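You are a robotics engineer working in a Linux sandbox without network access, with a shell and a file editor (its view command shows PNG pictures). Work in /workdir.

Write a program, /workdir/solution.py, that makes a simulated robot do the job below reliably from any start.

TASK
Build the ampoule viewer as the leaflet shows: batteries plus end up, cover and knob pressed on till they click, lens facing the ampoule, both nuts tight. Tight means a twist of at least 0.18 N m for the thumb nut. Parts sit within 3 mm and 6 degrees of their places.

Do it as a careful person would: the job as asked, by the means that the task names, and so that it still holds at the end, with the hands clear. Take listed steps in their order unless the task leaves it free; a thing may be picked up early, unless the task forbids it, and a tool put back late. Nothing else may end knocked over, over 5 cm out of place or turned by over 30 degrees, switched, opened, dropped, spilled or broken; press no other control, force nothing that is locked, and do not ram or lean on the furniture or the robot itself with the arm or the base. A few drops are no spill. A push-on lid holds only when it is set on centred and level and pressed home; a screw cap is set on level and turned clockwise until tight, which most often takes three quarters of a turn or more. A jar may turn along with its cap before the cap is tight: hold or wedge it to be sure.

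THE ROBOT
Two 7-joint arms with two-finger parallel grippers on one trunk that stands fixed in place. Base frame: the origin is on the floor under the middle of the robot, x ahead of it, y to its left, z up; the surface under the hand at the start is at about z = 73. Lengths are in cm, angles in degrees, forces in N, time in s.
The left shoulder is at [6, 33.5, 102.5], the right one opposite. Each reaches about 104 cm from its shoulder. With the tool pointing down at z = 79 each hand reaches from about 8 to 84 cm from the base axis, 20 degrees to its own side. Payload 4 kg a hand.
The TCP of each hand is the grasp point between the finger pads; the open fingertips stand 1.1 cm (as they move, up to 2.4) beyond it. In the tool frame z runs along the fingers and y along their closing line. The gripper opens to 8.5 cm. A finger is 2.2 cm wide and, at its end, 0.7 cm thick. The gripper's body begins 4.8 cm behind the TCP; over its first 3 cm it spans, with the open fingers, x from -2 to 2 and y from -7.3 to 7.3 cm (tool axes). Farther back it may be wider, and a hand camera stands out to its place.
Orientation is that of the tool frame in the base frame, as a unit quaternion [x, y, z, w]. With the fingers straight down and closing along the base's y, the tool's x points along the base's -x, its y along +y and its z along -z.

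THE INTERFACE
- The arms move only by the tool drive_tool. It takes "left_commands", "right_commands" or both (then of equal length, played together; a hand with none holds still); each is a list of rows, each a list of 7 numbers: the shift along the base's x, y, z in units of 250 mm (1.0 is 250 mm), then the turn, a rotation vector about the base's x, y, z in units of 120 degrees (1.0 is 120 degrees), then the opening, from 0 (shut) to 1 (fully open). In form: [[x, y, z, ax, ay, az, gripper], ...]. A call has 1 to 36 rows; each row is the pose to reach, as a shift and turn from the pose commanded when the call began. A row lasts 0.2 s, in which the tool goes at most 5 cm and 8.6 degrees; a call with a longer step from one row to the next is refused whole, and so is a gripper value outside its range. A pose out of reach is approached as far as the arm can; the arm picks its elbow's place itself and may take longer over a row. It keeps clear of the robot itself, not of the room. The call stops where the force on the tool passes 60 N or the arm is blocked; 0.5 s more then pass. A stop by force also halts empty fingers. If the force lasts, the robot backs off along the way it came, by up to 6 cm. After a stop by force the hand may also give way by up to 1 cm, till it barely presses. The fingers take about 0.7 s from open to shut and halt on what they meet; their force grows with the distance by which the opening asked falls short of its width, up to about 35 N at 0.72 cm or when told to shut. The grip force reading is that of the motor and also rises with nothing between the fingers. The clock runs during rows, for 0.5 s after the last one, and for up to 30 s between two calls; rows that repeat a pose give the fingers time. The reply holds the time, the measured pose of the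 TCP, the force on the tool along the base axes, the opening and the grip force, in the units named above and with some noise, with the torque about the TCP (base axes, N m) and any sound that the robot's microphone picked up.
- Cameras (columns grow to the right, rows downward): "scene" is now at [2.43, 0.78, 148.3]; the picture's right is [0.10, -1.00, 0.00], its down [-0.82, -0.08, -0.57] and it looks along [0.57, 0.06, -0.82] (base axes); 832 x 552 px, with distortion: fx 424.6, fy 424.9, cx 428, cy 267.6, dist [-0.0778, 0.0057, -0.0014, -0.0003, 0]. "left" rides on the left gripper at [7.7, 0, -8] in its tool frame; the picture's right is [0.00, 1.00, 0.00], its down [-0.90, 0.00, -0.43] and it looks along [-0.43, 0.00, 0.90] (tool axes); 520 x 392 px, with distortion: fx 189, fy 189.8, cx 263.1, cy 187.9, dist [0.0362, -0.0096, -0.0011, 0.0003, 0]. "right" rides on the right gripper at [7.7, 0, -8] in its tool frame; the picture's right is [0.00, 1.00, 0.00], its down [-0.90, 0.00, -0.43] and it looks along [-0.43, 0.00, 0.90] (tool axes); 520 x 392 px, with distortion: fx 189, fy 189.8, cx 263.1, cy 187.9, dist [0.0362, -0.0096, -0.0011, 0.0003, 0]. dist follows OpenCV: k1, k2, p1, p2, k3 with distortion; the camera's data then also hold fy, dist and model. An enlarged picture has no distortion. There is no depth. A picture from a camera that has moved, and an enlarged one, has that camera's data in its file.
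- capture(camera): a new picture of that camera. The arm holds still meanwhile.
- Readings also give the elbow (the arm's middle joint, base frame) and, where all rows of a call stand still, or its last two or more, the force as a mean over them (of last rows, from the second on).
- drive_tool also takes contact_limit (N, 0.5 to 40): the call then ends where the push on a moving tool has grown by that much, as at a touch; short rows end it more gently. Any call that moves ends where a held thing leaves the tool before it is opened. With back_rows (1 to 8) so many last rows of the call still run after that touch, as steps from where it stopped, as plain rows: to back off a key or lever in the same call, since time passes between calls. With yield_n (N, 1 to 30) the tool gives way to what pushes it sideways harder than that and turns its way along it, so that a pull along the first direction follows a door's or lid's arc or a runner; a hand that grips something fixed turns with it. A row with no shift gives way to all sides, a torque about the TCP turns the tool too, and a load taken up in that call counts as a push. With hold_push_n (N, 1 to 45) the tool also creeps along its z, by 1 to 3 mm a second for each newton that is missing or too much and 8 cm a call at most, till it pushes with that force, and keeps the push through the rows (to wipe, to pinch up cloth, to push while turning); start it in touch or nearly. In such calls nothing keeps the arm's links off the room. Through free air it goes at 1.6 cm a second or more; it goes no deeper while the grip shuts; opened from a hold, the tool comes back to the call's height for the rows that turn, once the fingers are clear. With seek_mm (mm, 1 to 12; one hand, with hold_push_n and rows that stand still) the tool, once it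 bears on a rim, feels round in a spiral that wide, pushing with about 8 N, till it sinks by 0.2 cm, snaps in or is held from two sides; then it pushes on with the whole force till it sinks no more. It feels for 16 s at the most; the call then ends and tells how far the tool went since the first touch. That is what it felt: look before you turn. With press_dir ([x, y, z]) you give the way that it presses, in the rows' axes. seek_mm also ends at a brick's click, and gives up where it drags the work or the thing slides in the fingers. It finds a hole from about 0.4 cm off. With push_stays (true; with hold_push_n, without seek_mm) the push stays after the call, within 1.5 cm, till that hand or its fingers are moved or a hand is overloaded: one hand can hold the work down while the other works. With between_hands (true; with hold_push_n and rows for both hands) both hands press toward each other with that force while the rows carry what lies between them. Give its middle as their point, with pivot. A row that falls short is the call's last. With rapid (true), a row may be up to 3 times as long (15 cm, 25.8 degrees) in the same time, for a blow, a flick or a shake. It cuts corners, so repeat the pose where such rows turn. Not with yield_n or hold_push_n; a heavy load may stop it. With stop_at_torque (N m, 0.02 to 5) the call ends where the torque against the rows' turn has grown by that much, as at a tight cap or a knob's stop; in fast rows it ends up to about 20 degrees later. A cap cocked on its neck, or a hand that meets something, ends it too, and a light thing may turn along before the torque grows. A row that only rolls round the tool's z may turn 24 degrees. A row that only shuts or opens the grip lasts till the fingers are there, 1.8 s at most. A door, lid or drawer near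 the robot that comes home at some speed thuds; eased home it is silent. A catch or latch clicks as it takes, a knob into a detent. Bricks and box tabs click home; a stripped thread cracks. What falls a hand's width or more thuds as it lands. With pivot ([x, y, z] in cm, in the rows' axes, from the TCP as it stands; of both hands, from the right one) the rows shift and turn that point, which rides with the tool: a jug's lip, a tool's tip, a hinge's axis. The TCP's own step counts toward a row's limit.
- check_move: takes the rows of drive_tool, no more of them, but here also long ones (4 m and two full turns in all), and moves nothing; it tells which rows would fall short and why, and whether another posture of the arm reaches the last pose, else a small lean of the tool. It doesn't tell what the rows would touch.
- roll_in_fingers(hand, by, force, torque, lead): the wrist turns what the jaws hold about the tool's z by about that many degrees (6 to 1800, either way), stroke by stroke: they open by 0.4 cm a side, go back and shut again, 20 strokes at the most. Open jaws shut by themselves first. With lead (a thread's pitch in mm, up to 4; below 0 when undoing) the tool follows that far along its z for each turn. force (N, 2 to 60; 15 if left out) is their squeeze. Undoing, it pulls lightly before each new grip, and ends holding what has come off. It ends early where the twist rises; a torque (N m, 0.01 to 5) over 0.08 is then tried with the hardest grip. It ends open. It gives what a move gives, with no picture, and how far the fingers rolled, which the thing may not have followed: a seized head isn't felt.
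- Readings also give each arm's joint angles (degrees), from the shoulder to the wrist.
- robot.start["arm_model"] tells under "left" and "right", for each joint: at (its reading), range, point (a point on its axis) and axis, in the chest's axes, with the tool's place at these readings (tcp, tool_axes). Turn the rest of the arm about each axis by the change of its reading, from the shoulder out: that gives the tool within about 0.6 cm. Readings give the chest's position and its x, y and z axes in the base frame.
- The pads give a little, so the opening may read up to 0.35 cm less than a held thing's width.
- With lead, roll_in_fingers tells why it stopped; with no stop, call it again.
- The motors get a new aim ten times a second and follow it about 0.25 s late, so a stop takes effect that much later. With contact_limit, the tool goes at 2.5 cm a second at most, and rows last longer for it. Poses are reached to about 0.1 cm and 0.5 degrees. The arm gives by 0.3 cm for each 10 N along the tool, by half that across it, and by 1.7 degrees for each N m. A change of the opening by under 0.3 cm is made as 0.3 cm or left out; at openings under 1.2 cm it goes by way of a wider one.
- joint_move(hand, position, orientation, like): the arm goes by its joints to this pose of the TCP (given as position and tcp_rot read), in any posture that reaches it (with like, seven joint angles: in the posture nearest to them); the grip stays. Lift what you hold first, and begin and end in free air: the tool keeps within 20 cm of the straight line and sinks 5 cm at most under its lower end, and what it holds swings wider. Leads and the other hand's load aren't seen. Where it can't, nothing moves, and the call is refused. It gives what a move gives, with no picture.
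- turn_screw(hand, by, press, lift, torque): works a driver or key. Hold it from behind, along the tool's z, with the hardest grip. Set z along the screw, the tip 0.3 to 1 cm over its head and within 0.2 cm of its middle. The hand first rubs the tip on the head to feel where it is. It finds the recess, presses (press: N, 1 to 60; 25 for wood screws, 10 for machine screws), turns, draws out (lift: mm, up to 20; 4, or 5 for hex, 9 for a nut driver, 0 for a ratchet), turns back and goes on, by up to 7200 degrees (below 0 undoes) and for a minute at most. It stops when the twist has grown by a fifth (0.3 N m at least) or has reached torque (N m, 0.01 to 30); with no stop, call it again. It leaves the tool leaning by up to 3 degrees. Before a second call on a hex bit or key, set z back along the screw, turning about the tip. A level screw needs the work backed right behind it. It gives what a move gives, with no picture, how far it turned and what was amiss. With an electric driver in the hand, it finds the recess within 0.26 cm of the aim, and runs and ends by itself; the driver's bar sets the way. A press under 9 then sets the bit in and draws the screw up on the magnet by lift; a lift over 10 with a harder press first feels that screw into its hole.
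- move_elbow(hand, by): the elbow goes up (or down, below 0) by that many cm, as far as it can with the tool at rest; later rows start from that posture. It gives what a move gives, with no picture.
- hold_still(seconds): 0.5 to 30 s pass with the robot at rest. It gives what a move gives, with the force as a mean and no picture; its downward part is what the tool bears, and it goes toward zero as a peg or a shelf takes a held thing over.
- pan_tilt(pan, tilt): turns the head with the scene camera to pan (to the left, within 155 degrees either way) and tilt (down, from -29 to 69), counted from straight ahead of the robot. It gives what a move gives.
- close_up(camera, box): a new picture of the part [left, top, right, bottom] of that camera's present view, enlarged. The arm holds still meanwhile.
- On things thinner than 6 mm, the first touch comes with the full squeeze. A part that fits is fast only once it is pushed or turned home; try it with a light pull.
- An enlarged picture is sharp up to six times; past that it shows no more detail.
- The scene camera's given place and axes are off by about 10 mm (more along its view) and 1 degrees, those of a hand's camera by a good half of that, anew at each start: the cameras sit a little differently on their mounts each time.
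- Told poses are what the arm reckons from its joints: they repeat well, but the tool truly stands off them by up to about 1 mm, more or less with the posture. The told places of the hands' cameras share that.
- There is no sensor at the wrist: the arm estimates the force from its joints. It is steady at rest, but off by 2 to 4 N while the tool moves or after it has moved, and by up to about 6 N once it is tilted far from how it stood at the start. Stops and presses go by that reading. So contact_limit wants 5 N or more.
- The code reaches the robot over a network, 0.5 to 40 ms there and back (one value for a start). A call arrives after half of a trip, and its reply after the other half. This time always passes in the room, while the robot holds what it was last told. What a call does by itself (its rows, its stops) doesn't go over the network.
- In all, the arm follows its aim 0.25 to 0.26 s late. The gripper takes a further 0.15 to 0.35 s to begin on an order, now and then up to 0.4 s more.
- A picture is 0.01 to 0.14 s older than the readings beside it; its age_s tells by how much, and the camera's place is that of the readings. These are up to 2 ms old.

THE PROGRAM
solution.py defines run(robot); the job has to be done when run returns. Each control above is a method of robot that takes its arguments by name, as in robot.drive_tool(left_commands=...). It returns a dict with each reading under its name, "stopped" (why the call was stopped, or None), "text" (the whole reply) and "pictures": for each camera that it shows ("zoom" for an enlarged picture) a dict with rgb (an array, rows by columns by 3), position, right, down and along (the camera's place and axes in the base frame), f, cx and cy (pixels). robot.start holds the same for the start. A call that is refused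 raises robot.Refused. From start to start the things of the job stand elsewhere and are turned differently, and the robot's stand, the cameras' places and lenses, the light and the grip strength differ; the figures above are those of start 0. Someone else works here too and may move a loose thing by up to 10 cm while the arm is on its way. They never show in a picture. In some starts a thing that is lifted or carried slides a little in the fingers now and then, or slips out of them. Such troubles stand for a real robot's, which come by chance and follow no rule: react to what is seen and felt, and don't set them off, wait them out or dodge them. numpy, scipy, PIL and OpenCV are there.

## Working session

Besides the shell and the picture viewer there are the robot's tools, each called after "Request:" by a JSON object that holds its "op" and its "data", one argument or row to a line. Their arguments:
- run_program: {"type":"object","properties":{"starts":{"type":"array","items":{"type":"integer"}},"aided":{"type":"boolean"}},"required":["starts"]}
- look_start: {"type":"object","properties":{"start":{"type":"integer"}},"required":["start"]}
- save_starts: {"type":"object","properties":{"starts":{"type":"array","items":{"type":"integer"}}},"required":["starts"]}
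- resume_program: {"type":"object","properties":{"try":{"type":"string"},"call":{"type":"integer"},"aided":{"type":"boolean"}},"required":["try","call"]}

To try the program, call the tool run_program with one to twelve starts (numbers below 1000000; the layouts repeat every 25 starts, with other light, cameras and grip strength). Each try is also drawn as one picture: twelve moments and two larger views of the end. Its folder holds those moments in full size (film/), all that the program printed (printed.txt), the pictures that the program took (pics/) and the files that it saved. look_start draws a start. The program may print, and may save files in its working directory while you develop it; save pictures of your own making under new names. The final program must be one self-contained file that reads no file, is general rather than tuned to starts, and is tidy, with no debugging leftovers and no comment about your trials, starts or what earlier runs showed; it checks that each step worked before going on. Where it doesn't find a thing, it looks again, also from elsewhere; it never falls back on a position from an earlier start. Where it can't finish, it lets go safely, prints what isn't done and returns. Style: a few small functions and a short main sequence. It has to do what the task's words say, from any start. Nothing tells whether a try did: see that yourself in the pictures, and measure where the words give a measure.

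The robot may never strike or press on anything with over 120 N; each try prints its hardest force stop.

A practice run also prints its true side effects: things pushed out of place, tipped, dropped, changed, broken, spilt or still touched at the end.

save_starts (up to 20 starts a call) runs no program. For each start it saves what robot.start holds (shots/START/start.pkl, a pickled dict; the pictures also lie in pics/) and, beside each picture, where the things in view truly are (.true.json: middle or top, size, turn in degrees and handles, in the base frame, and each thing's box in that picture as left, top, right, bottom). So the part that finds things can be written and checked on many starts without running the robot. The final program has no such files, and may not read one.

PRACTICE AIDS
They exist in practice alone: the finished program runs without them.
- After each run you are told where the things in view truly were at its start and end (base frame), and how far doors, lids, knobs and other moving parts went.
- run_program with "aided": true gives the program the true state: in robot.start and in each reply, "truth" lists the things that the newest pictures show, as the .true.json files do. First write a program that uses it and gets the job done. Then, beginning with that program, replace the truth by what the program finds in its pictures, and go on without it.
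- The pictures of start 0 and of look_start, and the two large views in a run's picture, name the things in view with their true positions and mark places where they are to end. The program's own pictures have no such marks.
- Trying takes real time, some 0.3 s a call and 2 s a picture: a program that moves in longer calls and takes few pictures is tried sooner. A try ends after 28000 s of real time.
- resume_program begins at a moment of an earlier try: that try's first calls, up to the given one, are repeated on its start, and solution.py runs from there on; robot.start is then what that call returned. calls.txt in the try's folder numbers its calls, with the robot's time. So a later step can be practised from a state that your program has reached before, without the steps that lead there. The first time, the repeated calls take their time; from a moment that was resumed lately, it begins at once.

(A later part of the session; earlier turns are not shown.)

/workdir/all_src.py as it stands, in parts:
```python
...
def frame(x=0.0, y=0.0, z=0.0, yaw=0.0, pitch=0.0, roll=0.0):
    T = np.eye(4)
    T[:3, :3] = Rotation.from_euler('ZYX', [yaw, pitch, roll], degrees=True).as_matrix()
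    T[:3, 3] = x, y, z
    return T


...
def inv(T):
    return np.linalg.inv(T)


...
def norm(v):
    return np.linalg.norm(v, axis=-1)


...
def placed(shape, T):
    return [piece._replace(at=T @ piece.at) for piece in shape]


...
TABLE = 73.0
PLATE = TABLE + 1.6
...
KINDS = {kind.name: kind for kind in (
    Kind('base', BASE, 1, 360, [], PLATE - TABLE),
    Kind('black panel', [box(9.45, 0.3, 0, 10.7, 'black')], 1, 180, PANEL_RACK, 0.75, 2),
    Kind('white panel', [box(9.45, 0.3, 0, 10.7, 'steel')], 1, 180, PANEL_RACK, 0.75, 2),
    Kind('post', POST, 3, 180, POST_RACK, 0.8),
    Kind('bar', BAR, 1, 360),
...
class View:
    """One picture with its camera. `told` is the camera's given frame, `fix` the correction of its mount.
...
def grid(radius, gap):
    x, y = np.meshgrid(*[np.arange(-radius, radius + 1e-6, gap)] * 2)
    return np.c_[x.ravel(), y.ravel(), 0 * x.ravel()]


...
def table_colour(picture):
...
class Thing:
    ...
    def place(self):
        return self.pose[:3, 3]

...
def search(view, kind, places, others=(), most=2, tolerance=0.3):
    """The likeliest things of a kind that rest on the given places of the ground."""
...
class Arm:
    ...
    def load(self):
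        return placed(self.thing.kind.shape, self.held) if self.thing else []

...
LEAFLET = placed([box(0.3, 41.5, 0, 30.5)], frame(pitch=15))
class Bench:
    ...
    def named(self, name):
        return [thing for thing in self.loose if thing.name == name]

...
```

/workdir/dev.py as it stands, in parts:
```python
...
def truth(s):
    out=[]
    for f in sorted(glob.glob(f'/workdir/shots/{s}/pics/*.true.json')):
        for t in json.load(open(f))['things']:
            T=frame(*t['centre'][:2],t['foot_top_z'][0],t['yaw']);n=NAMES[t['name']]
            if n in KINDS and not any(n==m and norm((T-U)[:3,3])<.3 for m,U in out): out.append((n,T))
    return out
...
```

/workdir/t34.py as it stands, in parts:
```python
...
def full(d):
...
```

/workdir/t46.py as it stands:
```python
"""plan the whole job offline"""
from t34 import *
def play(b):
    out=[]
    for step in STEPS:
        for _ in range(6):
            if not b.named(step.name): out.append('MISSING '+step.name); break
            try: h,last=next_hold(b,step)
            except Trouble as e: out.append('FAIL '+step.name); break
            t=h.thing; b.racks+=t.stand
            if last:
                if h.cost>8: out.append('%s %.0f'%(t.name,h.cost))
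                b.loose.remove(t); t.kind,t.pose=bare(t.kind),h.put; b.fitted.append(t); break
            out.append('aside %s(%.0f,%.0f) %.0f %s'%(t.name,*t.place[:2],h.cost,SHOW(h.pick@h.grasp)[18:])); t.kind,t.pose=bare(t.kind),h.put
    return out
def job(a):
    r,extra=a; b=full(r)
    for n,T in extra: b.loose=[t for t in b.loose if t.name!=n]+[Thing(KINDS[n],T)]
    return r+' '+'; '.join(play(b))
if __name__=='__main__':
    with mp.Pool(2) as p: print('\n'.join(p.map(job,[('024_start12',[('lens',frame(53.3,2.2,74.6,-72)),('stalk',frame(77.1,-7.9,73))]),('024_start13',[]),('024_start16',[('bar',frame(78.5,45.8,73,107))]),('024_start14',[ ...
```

Request:
{"op": "run_program", "data": {
  "starts": [37,38,41,18]
}}

```text
start 37: the program ran to its end; ended at 1739 s after 727 calls; force stops 0; side effects: none; picture: runs/025_start37/film.png
truly, at the start (base frame, cm): grooved post middle [32.8, 18.9, 79.4], turned -55.0 degrees; grooved post middle [35.9, 14.3, 79.4], turned -55.0 degrees; grooved post middle [39.1, 9.7, 79.4], turned -55.0 degrees; black panel middle [69.0, -0.5, 79.1], turned -85.0 degrees; white panel middle [70.1, -13.6, 79.1], turned -85.0 degrees; lamp bar middle [68.2, 27.9, 73.8], turned -108.0 degrees; battery middle [75.3, 8.7, 75.5], turned 132.0 degrees; battery middle [52.8, 15.6, 75.5], turned -56.0 degrees; spinner cup middle [53.6, -40.3, 74.4], turned 51.0 degrees; lens stalk middle [77.1, -7.8, 75.0], turned -54.0 degrees; magnifying lens middle [53.2, 2.2, 77.9], turned -72.0 degrees; test ampoule middle [45.4, -36.2, 77.1], turned -74.0 degrees; thumb nut middle [70.7, -30.8, 73.7], turned 105.0 degrees; thumb nut middle [40.4, -5.6, 73.7], turned -4.0 degrees; battery cover middle [66.6, -42.0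, 74.4], turned -125.0 degrees; dimmer knob middle [56.1, -22.3, 73.9], turned 161.0 degrees
truly, at the end (base frame, cm): grooved post middle [58.8, -7.4, 79.8], turned -90.0 degrees; grooved post middle [58.8, 3.5, 79.8], turned -92.0 degrees; grooved post middle [58.8, -18.4, 79.8], turned -90.0 degrees; black panel middle [58.8, -2.0, 80.0], turned -90.0 degrees; white panel middle [58.8, -12.9, 80.0], turned -90.0 degrees; lamp bar middle [58.1, -7.6, 86.2], turned -90.0 degrees; spinner cup middle [53.6, -7.5, 76.0], turned 126.0 degrees; lens stalk middle [49.0, -7.5, 76.6], turned 6.0 degrees; magnifying lens middle [49.1, -7.5, 80.7], turned -89.0 degrees; test ampoule middle [53.5, -7.4, 79.4], turned 16.0 degrees; thumb nut middle [58.8, 3.5, 87.7], turned 162.0 degrees; thumb nut middle [58.8, -18.5, 87.7], turned -84.0 degrees; battery cover middle [49.8, 1.3, 78.8], turned -90.0 degrees; dimmer knob middle [49.8, -17.0, 75.7], turned 56.0 degrees; white order box inner wall middle [36.1, 63.0, 73.1], turned to 0.0 degrees (shut 90.0, open 0.0); white order box wall top middle [38.5, 63.0, 73.1], turned to -0.0 degrees (shut 90.0, open 0.0)
truly, parts that move: white order box right side turns from 90 (shut) to 0 (open) degrees: 0 at the start, 0 to 0 on the way, 0 at the end; white order box inner wall turns from 90 (shut) to 0 (open) degrees: 0 at the start, 0 to 0 on the way, 0 at the end; white order box wall top turns from 90 (shut) to 0 (open) degrees: -0 at the start, -0 to -0 on the way, -0 at the end; white order box right lid wing turns from 90 (shut) to 0 (open) degrees: 0 at the start, 0 to 0 on the way, 0 at the end
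Trouble: the stalk is not where it was seen.
Trouble: no hand can take the stalk.
Trouble: no hand can take the stalk.
Trouble: the fingers did not get round the stalk.
Trouble: no hand can take the stalk.
Trouble: no hand can take the stalk.
Trouble: no hand can take the stalk.
Trouble: the fingers did not get round the stalk.
Trouble: the fingers did not get round the stalk.
Trouble: the fingers did not get round the stalk.
The viewer is built.

start 38: the program ran to its end; ended at 2786 s after 1134 calls; force stops 0; side effects: none; picture: runs/025_start38/film.png
truly, at the start (base frame, cm): grooved post middle [50.2, 23.9, 79.4], turned -88.0 degrees; grooved post middle [50.4, 18.3, 79.4], turned -88.0 degrees; grooved post middle [50.6, 12.7, 79.4], turned -88.0 degrees; black panel middle [69.6, -3.8, 79.1], turned -90.0 degrees; white panel middle [69.6, -17.0, 79.1], turned -90.0 degrees; lamp bar middle [68.6, 18.3, 73.8], turned -84.0 degrees; battery middle [58.0, 25.1, 75.5], turned 35.0 degrees; battery middle [42.1, -4.0, 75.5], turned 55.0 degrees; spinner cup middle [41.1, -19.8, 74.4], turned -50.0 degrees; lens stalk middle [62.9, -18.3, 75.0], turned -64.0 degrees; magnifying lens middle [44.3, -43.3, 76.3], turned -39.0 degrees; test ampoule middle [55.0, -39.4, 77.1], turned -74.0 degrees; thumb nut middle [52.2, -45.8, 73.7], turned 143.0 degrees; thumb nut middle [75.4, -10.5, 73.7], turned -91.0 degrees; battery cover middle [78.3, -43.4, 74.4], turned 35.0 degrees; dimmer knob middle [29.7, -37.0, 73.9], turned 45.0 degrees
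truly, at the end (base frame, cm): grooved post middle [58.8, -7.4, 79.8], turned -90.0 degrees; grooved post middle [58.8, -18.5, 79.8], turned -90.0 degrees; grooved post middle [58.8, 3.5, 79.8], turned -90.0 degrees; black panel middle [58.8, -1.9, 80.0], turned -90.0 degrees; white panel middle [58.8, -12.9, 79.9], turned -90.0 degrees; lamp bar middle [58.1, -7.5, 86.2], turned -90.0 degrees; battery middle [49.8, -0.3, 77.3], turned 35.0 degrees; battery middle [49.7, 2.8, 77.3], turned 55.0 degrees; spinner cup middle [53.6, -7.5, 76.0], turned 56.0 degrees; lens stalk middle [49.0, -7.5, 76.6], turned 26.0 degrees; magnifying lens middle [49.0, -7.5, 80.7], turned -90.0 degrees; test ampoule middle [53.5, -7.4, 79.4], turned -44.0 degrees; thumb nut middle [58.8, 3.5, 87.7], turned 136.0 degrees; thumb nut middle [58.8, -18.5, 87.7], turned 156.0 degrees; battery cover middle [49.8, 1.3, 78.8], turned 90.0 degrees; dimmer knob middle [49.8, -17.0, 75.7], turned 15.0 degrees
Trouble: the post was dropped.
Trouble: no hand can take the post.
Trouble: no hand can take the post.
Trouble: the white panel was dropped.
Trouble: the nut was dropped.
Trouble: the nut was dropped.
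Trouble: the nut does not get to its place.
Trouble: the nut does not get to its place.
Trouble: the nut does not get to its place.
Trouble: the nut was dropped.
The viewer is built.

start 41: the program ran to its end; ended at 1220 s after 407 calls; force stops 0; side effects: none; picture: runs/025_start41/film.png
truly, at the start (base frame, cm): grooved post middle [48.1, 42.4, 79.4], turned -89.0 degrees; grooved post middle [48.1, 36.8, 79.4], turned -89.0 degrees; grooved post middle [48.2, 31.2, 79.4], turned -89.0 degrees; black panel middle [66.0, 26.3, 79.1], turned -85.0 degrees; white panel middle [67.2, 13.2, 79.1], turned -85.0 degrees; lamp bar middle [78.5, 45.8, 73.8], turned 107.0 degrees; battery middle [36.9, 13.1, 75.5], turned 172.0 degrees; battery middle [34.9, 36.6, 75.5], turned 49.0 degrees; spinner cup middle [68.0, -9.8, 74.4], turned -134.0 degrees; lens stalk middle [56.8, -4.4, 75.0], turned -55.0 degrees; magnifying lens middle [42.7, 4.7, 76.3], turned 47.0 degrees; test ampoule middle [47.7, -19.5, 77.1], turned -96.0 degrees; thumb nut middle [62.2, -13.8, 73.7], turned 117.0 degrees; thumb nut middle [71.5, -21.0, 73.7], turned -35.0 degrees; battery cover middle [68.9, -2.8, 74.4], turned 163.0 degrees; dimmer knob middle [37.3, 0.0, 73.9], turned -3.0 degrees
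truly, at the end (base frame, cm): grooved post middle [58.8, 1.5, 79.8], turned -90.0 degrees; grooved post middle [58.8, 23.5, 79.8], turned -92.0 degrees; grooved post middle [58.8, 12.5, 79.8], turned -89.0 degrees; black panel middle [58.7, 17.9, 80.0], turned -90.0 degrees; white panel middle [58.8, 7.0, 80.0], turned -90.0 degrees; lamp bar middle [58.1, 12.4, 86.2], turned -90.0 degrees; battery middle [49.7, 22.8, 77.3], turned 172.0 degrees; battery middle [49.7, 19.7, 77.3], turned 34.0 degrees; spinner cup middle [53.6, 12.5, 76.0], turned -90.0 degrees; lens stalk middle [49.0, 12.5, 76.6], turned 36.0 degrees; magnifying lens middle [49.0, 12.5, 80.7], turned 90.0 degrees; test ampoule middle [53.5, 12.5, 79.4], turned -81.0 degrees; thumb nut middle [58.8, 1.5, 87.7], turned 100.0 degrees; thumb nut middle [58.8, 23.5, 87.7], turned 10.0 degrees; battery cover middle [49.8, 21.3, 78.8], turned -90.0 degrees; dimmer knob middle [49.8, 3.0, 75.7], turned -5.0 degrees
The viewer is built.

start 18: the program ran to its end; ended at 1209 s after 364 calls; force stops 0; side effects: none; picture: runs/025_start18/film.png
truly, at the start (base frame, cm): grooved post middle [59.0, 33.0, 79.4], turned -90.0 degrees; grooved post middle [58.9, 27.4, 79.4], turned -90.0 degrees; grooved post middle [58.9, 21.8, 79.4], turned -90.0 degrees; black panel middle [78.9, 5.6, 79.1], turned -92.0 degrees; white panel middle [78.4, -7.6, 79.1], turned -92.0 degrees; lamp bar middle [68.6, 39.2, 73.8], turned 97.0 degrees; battery middle [40.3, 11.3, 75.5], turned 144.0 degrees; battery middle [84.3, 34.8, 75.5], turned -84.0 degrees; spinner cup middle [48.8, -19.9, 74.4], turned 15.0 degrees; lens stalk middle [74.0, -16.7, 75.0], turned 170.0 degrees; magnifying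 lens middle [53.0, 5.8, 76.3], turned 118.0 degrees; test ampoule middle [59.7, -28.8, 77.1], turned -82.0 degrees; thumb nut middle [45.5, -4.7, 73.7], turned -77.0 degrees; thumb nut middle [61.7, -35.7, 73.7], turned -103.0 degrees; battery cover middle [83.9, -28.3, 74.4], turned -109.0 degrees; dimmer knob middle [45.3, -31.4, 73.9], turned -52.0 degrees
truly, at the end (base frame, cm): grooved post middle [68.8, 2.5, 79.8], turned 90.0 degrees; grooved post middle [68.8, 13.5, 79.8], turned -90.0 degrees; grooved post middle [68.8, -8.5, 79.8], turned -90.0 degrees; black panel middle [78.9, 5.6, 79.1], turned -92.0 degrees; white panel middle [78.4, -7.6, 79.1], turned -92.0 degrees; lamp bar middle [68.6, 39.2, 73.8], turned 97.0 degrees; battery middle [40.3, 11.3, 75.5], turned 144.0 degrees; battery middle [84.3, 34.8, 75.5], turned -84.0 degrees; spinner cup middle [48.8, -19.9, 74.4], turned 15.0 degrees; lens stalk middle [74.0, -16.7, 75.0], turned 170.0 degrees; magnifying lens middle [53.0, 5.8, 76.3], turned 118.0 degrees; test ampoule middle [59.7, -28.8, 77.1], turned -82.0 degrees; thumb nut middle [45.5, -4.7, 73.7], turned -77.0 degrees; thumb nut middle [61.7, -35.7, 73.7], turned -103.0 degrees; battery cover middle [83.9, -28.3, 74.4], turned -109.0 degrees; dimmer knob middle [45.3, -31.4, 73.9], turned -52.0 degrees
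Trouble: no hand can take the black panel.
Trouble: the black panel is not where it was seen.
Trouble: no black panel is to be seen.
Trouble: no hand can take the black panel.
Trouble: no black panel is to be seen.
Trouble: no hand can take the black panel.
Trouble: no black panel is to be seen.
Trouble: no hand can take the black panel.
Trouble: no black panel is to be seen.
Trouble: no hand can take the black panel.
Trouble: no black panel is to be seen.
Trouble: no hand can take the black panel.
Not done: the black panel is not fitted; the white panel is not fitted; the battery is not fitted; the battery is not fitted; the knob is not fitted; the cover is not fitted; the stalk is not fitted; the cup is not fitted; the ampoule is not fitted; the lens is not fitted; the bar is not fitted; the nut is not fitted; the nut is not fitted.
```

Request:
{"op": "save_starts", "data": {
  "starts": [12,13,14,15,16,17,18,19,20,21,22,23,24]
}}

```text
shots/12: start.pkl, pics/000_scene.true.json, pics/000_right.true.json, pics/000_left.true.json
shots/13: start.pkl, pics/000_scene.true.json, pics/000_right.true.json, pics/000_left.true.json
shots/14: start.pkl, pics/000_scene.true.json, pics/000_right.true.json, pics/000_left.true.json
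shots/15: start.pkl, pics/000_scene.true.json, pics/000_right.true.json, pics/000_left.true.json
shots/16: start.pkl, pics/000_scene.true.json, pics/000_right.true.json, pics/000_left.true.json
shots/17: start.pkl, pics/000_scene.true.json, pics/000_right.true.json, pics/000_left.true.json
shots/18: start.pkl, pics/000_scene.true.json, pics/000_right.true.json, pics/000_left.true.json
shots/19: start.pkl, pics/000_scene.true.json, pics/000_right.true.json, pics/000_left.true.json
shots/20: start.pkl, pics/000_scene.true.json, pics/000_right.true.json, pics/000_left.true.json
shots/21: start.pkl, pics/000_scene.true.json, pics/000_right.true.json, pics/000_left.true.json
shots/22: start.pkl, pics/000_scene.true.json, pics/000_right.true.json, pics/000_left.true.json
shots/23: start.pkl, pics/000_scene.true.json, pics/000_right.true.json, pics/000_left.true.json
shots/24: start.pkl, pics/000_scene.true.json, pics/000_right.true.json, pics/000_left.true.json
```

```bash
cd /workdir; python3 - <<'E'
import cv2,glob,numpy as np
from dev import *
ims=[]
for s in range(18,25):
    a=cv2.imread(glob.glob(f'shots/{s}/pics/*scene.png')[0]); cv2.putText(a,str(s),(10,40),0,1.3,(0,0,255),3); ims.append(cv2.resize(a[:420],(520,262),interpolation=cv2.INTER_AREA))
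    print(s,' '.join('%s %.0f,%.0f%s'%(n[:5],*T[:2,3],'^'*int(T[2,3]>74.2)) for n,T in truth(s)))
ims+=[0*ims[0]]*2
cv2.imwrite('m1.png',np.vstack([np.hstack(ims[k:k+3]) for k in range(0,9,3)]))
E
```

```text
18 post 59,33 post 59,27 post 59,22 black 79,6 white 78,-8 bar 69,39 batte 40,11 batte 84,35 cup 49,-20 stalk 74,-17 lens 53,6 ampou 60,-29 nut 46,-5 nut 62,-36 cover 84,-28 knob 45,-31
19 post 56,46 post 56,40 post 56,35 black 66,20 white 67,6 bar 73,44 batte 47,33 batte 32,16 cup 73,-6 stalk 31,-9 lens 68,-13 ampou 50,-23 nut 40,6 nut 73,18 cover 60,-19 knob 74,1
20 post 42,29 post 40,23 post 39,18 black 71,12 white 74,-1 bar 62,40 batte 71,32 batte 64,31 cup 43,11 stalk 39,4 lens 76,-10 ampou 41,-17 nut 39,-26 nut 50,-17 cover 52,-29 knob 70,-23
21 post 43,39 post 44,34 post 45,28 black 69,16 white 68,3 bar 68,39 batte 56,38 batte 60,44 cup 57,-29 stalk 40,-0 lens 54,2^ ampou 45,-23 nut 32,-28 nut 53,-9 cover 60,-21 knob 74,-12
22 post 62,29 post 58,24 post 55,20 black 67,7 white 65,-6 bar 75,40 batte 40,-2 batte 74,13 cup 63,-35 stalk 72,-19 lens 46,8 ampou 53,-28 nut 39,-16 nut 75,-3 cover 64,-17 knob 34,3
23 post 55,43 post 54,37 post 54,32 black 72,18 white 71,5 bar 36,29 batte 76,39 batte 80,26 cup 42,7 stalk 48,-28 lens 50,-5 ampou 60,-20 nut 80,13 nut 66,-20 cover 72,-8 knob 38,-10
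24 post 48,24 post 50,19 post 51,13 black 76,6 white 79,-7 bar 76,33 batte 66,15 batte 64,32 cup 64,-39 stalk 51,6 lens 54,-9 ampou 72,-32 nut 51,-19 nut 54,-38 cover 42,-18 knob 51,-1
```

View /workdir/m1.png

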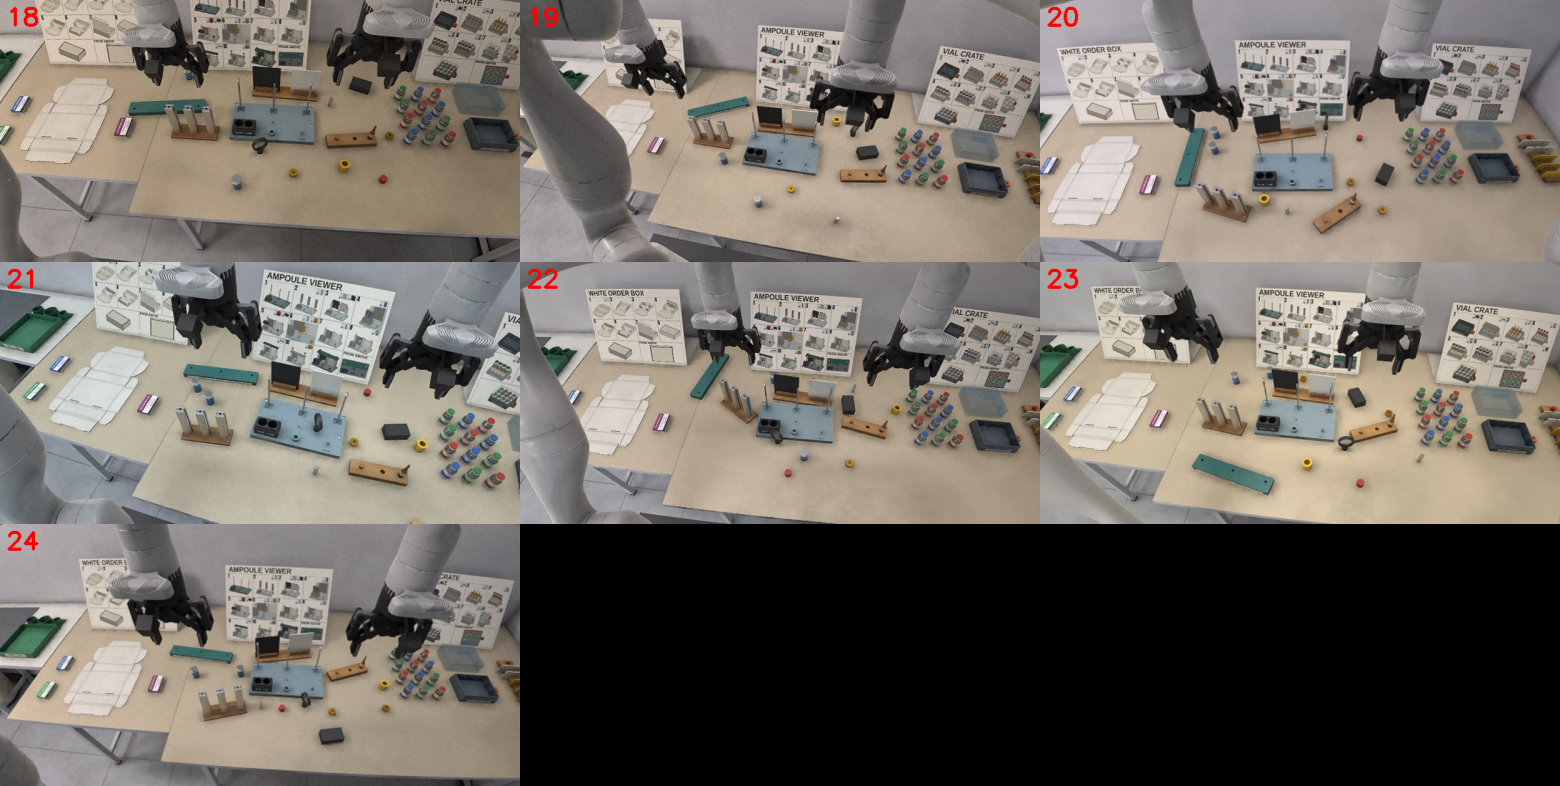

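```bash
cd /workdir; export OMP_NUM_THREADS=1; cat > t47.py <<'E'
"""the 25 layouts from the truth: /tmp/layouts.pkl"""
from t34 import *
def job(s):
    p=pickle.load(open(f'shots/{s}/start.pkl','rb'))['pictures']['scene']; v=View(p,table=table_colour(p))
    F=[t for y in (-15,20) for t in search(v,KINDS['base'],grid(18,.75)+[58,y,TABLE],most=1)]; B=max(F,key=lambda t:t.rating)
    tr=truth(s); d=[]
    for n,T in tr:
        if n in('cup','nut','knob','cover','battery'):
            f=[t for t in search(v,KINDS[n],grid(4.5,.5)+T[:3,3],most=1) if t.rating>.5]
            if f and norm((T-B.pose)[:2,3])<30: d.append(f[0].place-T[:3,3])
    d=np.median(d,0); x,y=(B.place-d)[:2]; base=frame(58.8+5*round((x-58.8)/5),2.5+5*round((y-2.5)/5),PLATE)
    A=[T for n,T in tr if n=='ampoule'][0]
    bl=search(v,KINDS['block'],grid(8,.5)+[*(A[:3,3]+d)[:2],TABLE],most=1)[0]
    yaw=np.degrees(np.arctan2(*(A[:3,3]+d-bl.place)[1::-1])); blk=frame(*A[:2,3],TABLE,yaw)@frame(-6)
    return s,base,tr+[('block',blk)],'%d (%.1f %.1f) -> %s'%(s,x,y,base[:2,3])
if __name__=='__main__':
    with mp.Pool(2) as p: R=p.map(job,range(25))
    print('; '.join(r[3] for r in R))
    b=full('024_start15'); V=[inv(b.base.pose)@t.pose for t in b.named('vial')]
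    pickle.dump({s:(base,tr+[('vial',base@T) for T in V]) for s,base,tr,_ in R},open('layouts.pkl','wb'))
E
python3 t47.py; cat > t48.py <<'E'
"""plan the whole job on the 25 layouts"""
from t46 import *
LAY=pickle.load(open('layouts.pkl','rb'))
def laid(s):
    base,tr=LAY[s]; b=Bench.__new__(Bench); b.base=Thing(KINDS['base'],base); b.arms=[]
    b.fitted,b.disproved,b.racks,b.strayed,b.faults=[],[],[],set(),[]
    b.loose=[Thing(KINDS[n],T) for n,T in tr]
    b.leaflets=[p for y in (0,70,-73) for p in placed(LEAFLET,base@frame(21,y,TABLE-PLATE))]
    p=pickle.load(open(f'shots/{s}/start.pkl','rb'))['pictures']['scene']; v=View(p,table=table_colour(p)); b.overview=lambda:v
    for side in (1,-1):
        a=Arm.__new__(Arm); a.name='left' if side>0 else 'right'; a.side=side; a.shoulder=np.array([6,33.5*side,102.5]); a.thing=None; a.setbacks=[]; a.can_carry=lambda *k:True; b.arms.append(a)
    return b
def job(s):
    dev.LOG=lambda *a:None
    b=laid(s); return '%d %s '%(s,b.base.place[:2])+'; '.join(play(b))
if __name__=='__main__':
    with mp.Pool(2) as p: print('\n'.join(p.map(job,[int(a) for a in sys.argv[1:]] or range(25),1)))
E
sed -i "s/out.append('aside %s(%.0f,%.0f) %.0f %s'%(t.name,\*t.place\[:2\],h.cost,SHOW(h.pick@h.grasp)\[18:\]))/out.append('aside %s(%.0f,%.0f) %.0f'%(t.name,*t.place[:2],h.cost))/; s/if h.cost>8: out.append('%s %.0f'%(t.name,h.cost))/if h.cost>8 or tilt_of(h.grasp)<155: out.append('%s %.0f %s L%.0f'%(t.name,h.cost,h.arm.name[0],np.degrees(np.arcsin(-h.grasp[2,0]))))/" t46.py; time python3 t48.py
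```

```text
0 (58.9 7.5) -> [58.8  7.5]; 1 (58.4 2.6) -> [58.8  2.5]; 2 (58.8 7.5) -> [58.8  7.5]; 3 (63.8 -2.3) -> [63.8 -2.5]; 4 (58.4 3.4) -> [58.8  2.5]; 5 (59.3 2.3) -> [58.8  2.5]; 6 (58.8 -2.6) -> [58.8 -2.5]; 7 (63.9 -2.5) -> [63.8 -2.5]; 8 (58.2 7.3) -> [58.8  7.5]; 9 (58.7 12.6) -> [58.8 12.5]; 10 (59.0 2.6) -> [58.8  2.5]; 11 (58.7 7.6) -> [58.8  7.5]; 12 (59.0 -7.5) -> [58.8 -7.5]; 13 (58.3 -7.3) -> [58.8 -7.5]; 14 (63.2 7.8) -> [63.8  7.5]; 15 (58.9 2.8) -> [58.8  2.5]; 16 (59.4 12.4) -> [58.8 12.5]; 17 (58.7 12.7) -> [58.8 12.5]; 18 (68.5 1.8) -> [68.8  2.5]; 19 (58.9 12.5) -> [58.8 12.5]; 20 (58.8 2.3) -> [58.8  2.5]; 21 (58.7 7.6) -> [58.8  7.5]; 22 (58.9 2.6) -> [58.8  2.5]; 23 (63.9 12.6) -> [63.8 12.5]; 24 (68.9 -2.6) -> [68.8 -2.5]
0 [58.8  7.5] aside lens(54,9) 0; aside nut(57,-9) 7; aside nut(76,-8) 6
1 [58.8  2.5] aside nut(77,-25) 5
2 [58.8  7.5] 
3 [63.8 -2.5] aside lens(58,-12) 0; black panel 4 r L-30; aside nut(81,-19) 6; aside nut(33,-35) 6
4 [58.8  2.5] 
5 [58.8  2.5] aside nut(72,-22) 4; MISSING nut
6 [58.8 -2.5] 
7 [63.8 -2.5] 
8 [58.8  7.5] aside nut(63,-14) 4
9 [58.8 12.5] 
10 [58.8  2.5] 
11 [58.8  7.5] 
12 [58.8 -7.5] aside lens(53,2) 4; knob 8 r L30
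13 [58.8 -7.5] aside nut(75,-10) 6
14 [63.8  7.5] battery 9 l L20; aside nut(80,-18) 6; aside nut(60,-9) 7
15 [58.8  2.5] aside nut(70,-11) 4
16 [58.8 12.5] aside bar(78,46) 9; aside nut(62,-14) 4
17 [58.8 12.5] nut 10 l L0
18 [68.8  2.5] FAIL black panel; aside stalk(74,-17) 0; FAIL white panel; battery 9 l L20; aside cover(84,-28) 9
19 [58.8 12.5] 
20 [58.8  2.5] 
21 [58.8  7.5] aside lens(54,2) 2
22 [58.8  2.5] battery 12 l L-10; FAIL lens; aside nut(75,-3) 6
23 [63.8 12.5] aside nut(80,13) 7
24 [68.8 -2.5] aside battery(66,15) 0; FAIL black panel; FAIL white panel; aside bar(76,33) 4
real	3m10.753s
user	6m6.696s
sys	0m0.416s
```

```bash
cd /workdir; cat src/f_plan.py; cat t48.py
```

```text
# ---------------------------------------------------------------- choosing a hold

# The tool's turn about the part; the width between the pads; the pads' height on it; how far the tips go past that.
GRIPS = {
    'post': [(0, 1.98, 9.9, 1.3), (90, 2.38, 9.9, 1.3)],
    'black panel': [(0, 0.3, 9.4, 1.3)],
    'white panel': [(0, 0.3, 9.4, 1.3)],
    'battery': [(0, 2.58, 4.2, 0.6)],
    'cover': [(0, 4.18, 1.7, 1.0)],
    'knob': [(0, 2.16, 1.2, 0.6)],
    'cup': [(0, 3.18, 1.9, 0.9)],
    'stalk': [(0, 1.2, 3.0, 0.9)],
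    'ampoule': [(0, 1.6, 3.1, 0.8)],
    'lens': [(0, 1.0, 5.6, 1.0), (90, 4.95, 4.02, 0.9)],
    'bar': [(0, 5.0, 0.95, 0.65), (180, 5.0, 0.95, 0.65)],
    'nut': [(0, 2.52, 0.95, 0.6)],
}
HOVER = 6.0     # above the grip, where the hand looks at a part before it takes it
PLAY = 1.5      # how much wider than a part the fingers open
LEANS = (0, 10, -10, 20, -20, 30, -30)
STEEP = (-55, -65)      # the leans from which a quarter turn sets a fallen part up

Hold = namedtuple('Hold', 'cost thing arm grasp width pick put')


def grasps(kind, leans):
    for yaw, width, height, depth in GRIPS[kind.name]:
        for lean in leans:
            back = tip_length(width) - depth + 1.1 * np.tan(np.radians(abs(lean)))
            yield abs(lean) / 8, width, frame(z=height) @ tool(0, 0, 0, yaw, lean) @ frame(z=-back)


def fallen_grasps(kind, leans):
    """Across a fallen part, the fingers' lowest corner clear of the ground both now and once it is set up.
    A short one may also be held end to end while it only changes its place."""
    piece, footprint = bulk(kind.shape), kind.shape[0]
    across = max(corners(kind.shape)[:, 0].min() + 1.45, 0), np.ptp(corners([piece])[:, 1])
    ends = footprint.at[0, 3], 2 * footprint.half[0]
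    sides = [(0, *across), (180, *across), (90, *ends), (270, *ends)]
    for yaw, x, width in sides[:1 if leans is STEEP else 4 if ends[1] < 5.5 and kind.period else 2]:
        for lean in leans:
            corner = frame(x, 0, max(piece.at[2, 3] - 1.1, 0.2)) @ tool(0, 0, 0, yaw, lean)
            yield abs(lean) / 8 + yaw % 180 / 30, width, corner @ frame(-1.1 * np.sign(lean), 0, -tip_length(width))


def stance(arm, poses, grasp, opening, rise, obstacles, stretch=0):
    """The cost and the part's frame for the best of some poses in which an arm can hold a part."""
    best = np.inf, None
    for pose in poses:
        T, high = pose @ grasp, frame(z=rise) @ pose @ grasp
        if arm.reaches(T, stretch) and arm.reaches(high, stretch):
            gaps = clearances(apply(T, hand_points(opening)), obstacles)
            unseen = hidden(obstacles, (high @ MOUNT)[:3, 3], pose[:3, 3] + grid(0.6, 0.6) + [0, 0, rise / 2], 0).mean()
            cost = 2 * (np.maximum(1.5 - gaps, 0) ** 2).sum() + 3 * (unseen + arm.failures_at(T)) + abs(arm.twist(T) - 100) / 300
            cost += 5 * (not arm.reaches(high))
            if gaps.min() > 0.12 and cost < best[0]:
                best = cost, pose
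    return best


def plan(bench, thing, goals, rise, leans, swing=360, stretch=0):
    """The best hold by which an arm can take a thing and lower it, from a height, to one of some goals, turning it by
    less than `swing`. To take it the tool may stand a little askew and so reach farther, by `stretch`."""
    obstacles = bench.obstacles(but=thing) + bench.leaflets + [box(400, 400, TABLE - 1, TABLE)]
    best = Hold(np.inf, *[None] * 6)
    for cost, width, grasp in (fallen_grasps if thing.kind.righted else grasps)(thing.kind, leans):
        for arm in bench.arms:
            if cost < best.cost:
                picks = alike(thing.kind, thing.pose)
                taking, pick = stance(arm, picks, grasp, width + PLAY, HOVER, obstacles + thing.stand, stretch)
                if cost + taking < best.cost:
                    within = [goal for goal in goals if angle_between(pick, goal) < swing]
                    putting, put = stance(arm, within, grasp, width + 1, rise, obstacles)
                    best = min(best, Hold(cost + taking + putting, thing, arm, grasp, width, pick, put), key=lambda hold: hold.cost)
    return best if best.arm else None


def free_spots(bench, body):
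    """Places on the bare table before the base that have room round the points of a body, the best first."""
    view, middle = bench.overview(), bench.base.place - [20, 0, PLATE - TABLE]
    spots = grid(10, 2) * [1, 2.5, 1] + middle
    empty = colour_score(view, grid(3, 1), np.full(49, 'table'), spots)
    room = np.min([distance(piece, spots[:, None] + body).min(1) for piece in bench.obstacles()], 0)
    merit = np.minimum(room, 7) * empty - 0.08 * norm(spots - middle)
    return [spots[k] for k in np.argsort(-merit)[:16] if room[k] > 1]


def plan_righting(bench, thing, spot):
    hold = plan(bench, thing, [frame(*spot, turn) @ thing.kind.righted[1] for turn in range(0, 360, 15)], 4.5, STEEP, swing=115)
    return hold if hold and hold.arm.can_carry(hold.pick @ hold.grasp, hold.put @ hold.grasp) else None


def plan_aside(bench, thing):
    """A hold that brings a thing to a free spot, turned as in its seat. A fallen one is tipped back there, or else
    first laid crosswise."""
    yaw = next(yaw_of(step.seat) for step in STEPS if step.name == thing.name)
    turns = range(0, 180, 45) if thing.kind.righted else [yaw]
    body = np.vstack([skin(bulk(placed(thing.kind.shape, frame(yaw=turn))), 3) for turn in turns])
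    if thing.kind.righted and thing.place[2] < TABLE + 0.3 and (hold := plan_righting(bench, thing, [*thing.place[:2], TABLE])):
        return hold
    for spot in free_spots(bench, body):
        goals = [frame(*spot, yaw)]
        if thing.kind.righted:
            if hold := plan_righting(bench, thing, spot):
                return hold
            goals = [frame(*spot, turn) for turn in (90, -90) if plan_righting(bench, Thing(thing.kind, frame(*spot, turn)), spot)]
        if hold := plan(bench, thing, [T for goal in goals for T in alike(thing.kind, goal)], 4.5, LEANS, stretch=4.5):
            return hold
    return None
"""plan the whole job on the 25 layouts"""
from t46 import *
LAY=pickle.load(open('layouts.pkl','rb'))
def laid(s):
    base,tr=LAY[s]; b=Bench.__new__(Bench); b.base=Thing(KINDS['base'],base); b.arms=[]
    b.fitted,b.disproved,b.racks,b.strayed,b.faults=[],[],[],set(),[]
    b.loose=[Thing(KINDS[n],T) for n,T in tr]
    b.leaflets=[p for y in (0,70,-73) for p in placed(LEAFLET,base@frame(21,y,TABLE-PLATE))]
    p=pickle.load(open(f'shots/{s}/start.pkl','rb'))['pictures']['scene']; v=View(p,table=table_colour(p)); b.overview=lambda:v
    for side in (1,-1):
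        a=Arm.__new__(Arm); a.name='left' if side>0 else 'right'; a.side=side; a.shoulder=np.array([6,33.5*side,102.5]); a.thing=None; a.setbacks=[]; a.can_carry=lambda *k:True; b.arms.append(a)
    return b
def job(s):
    dev.LOG=lambda *a:None
    b=laid(s); return '%d %s '%(s,b.base.place[:2])+'; '.join(play(b))
if __name__=='__main__':
    with mp.Pool(2) as p: print('\n'.join(p.map(job,[int(a) for a in sys.argv[1:]] or range(25),1)))
```

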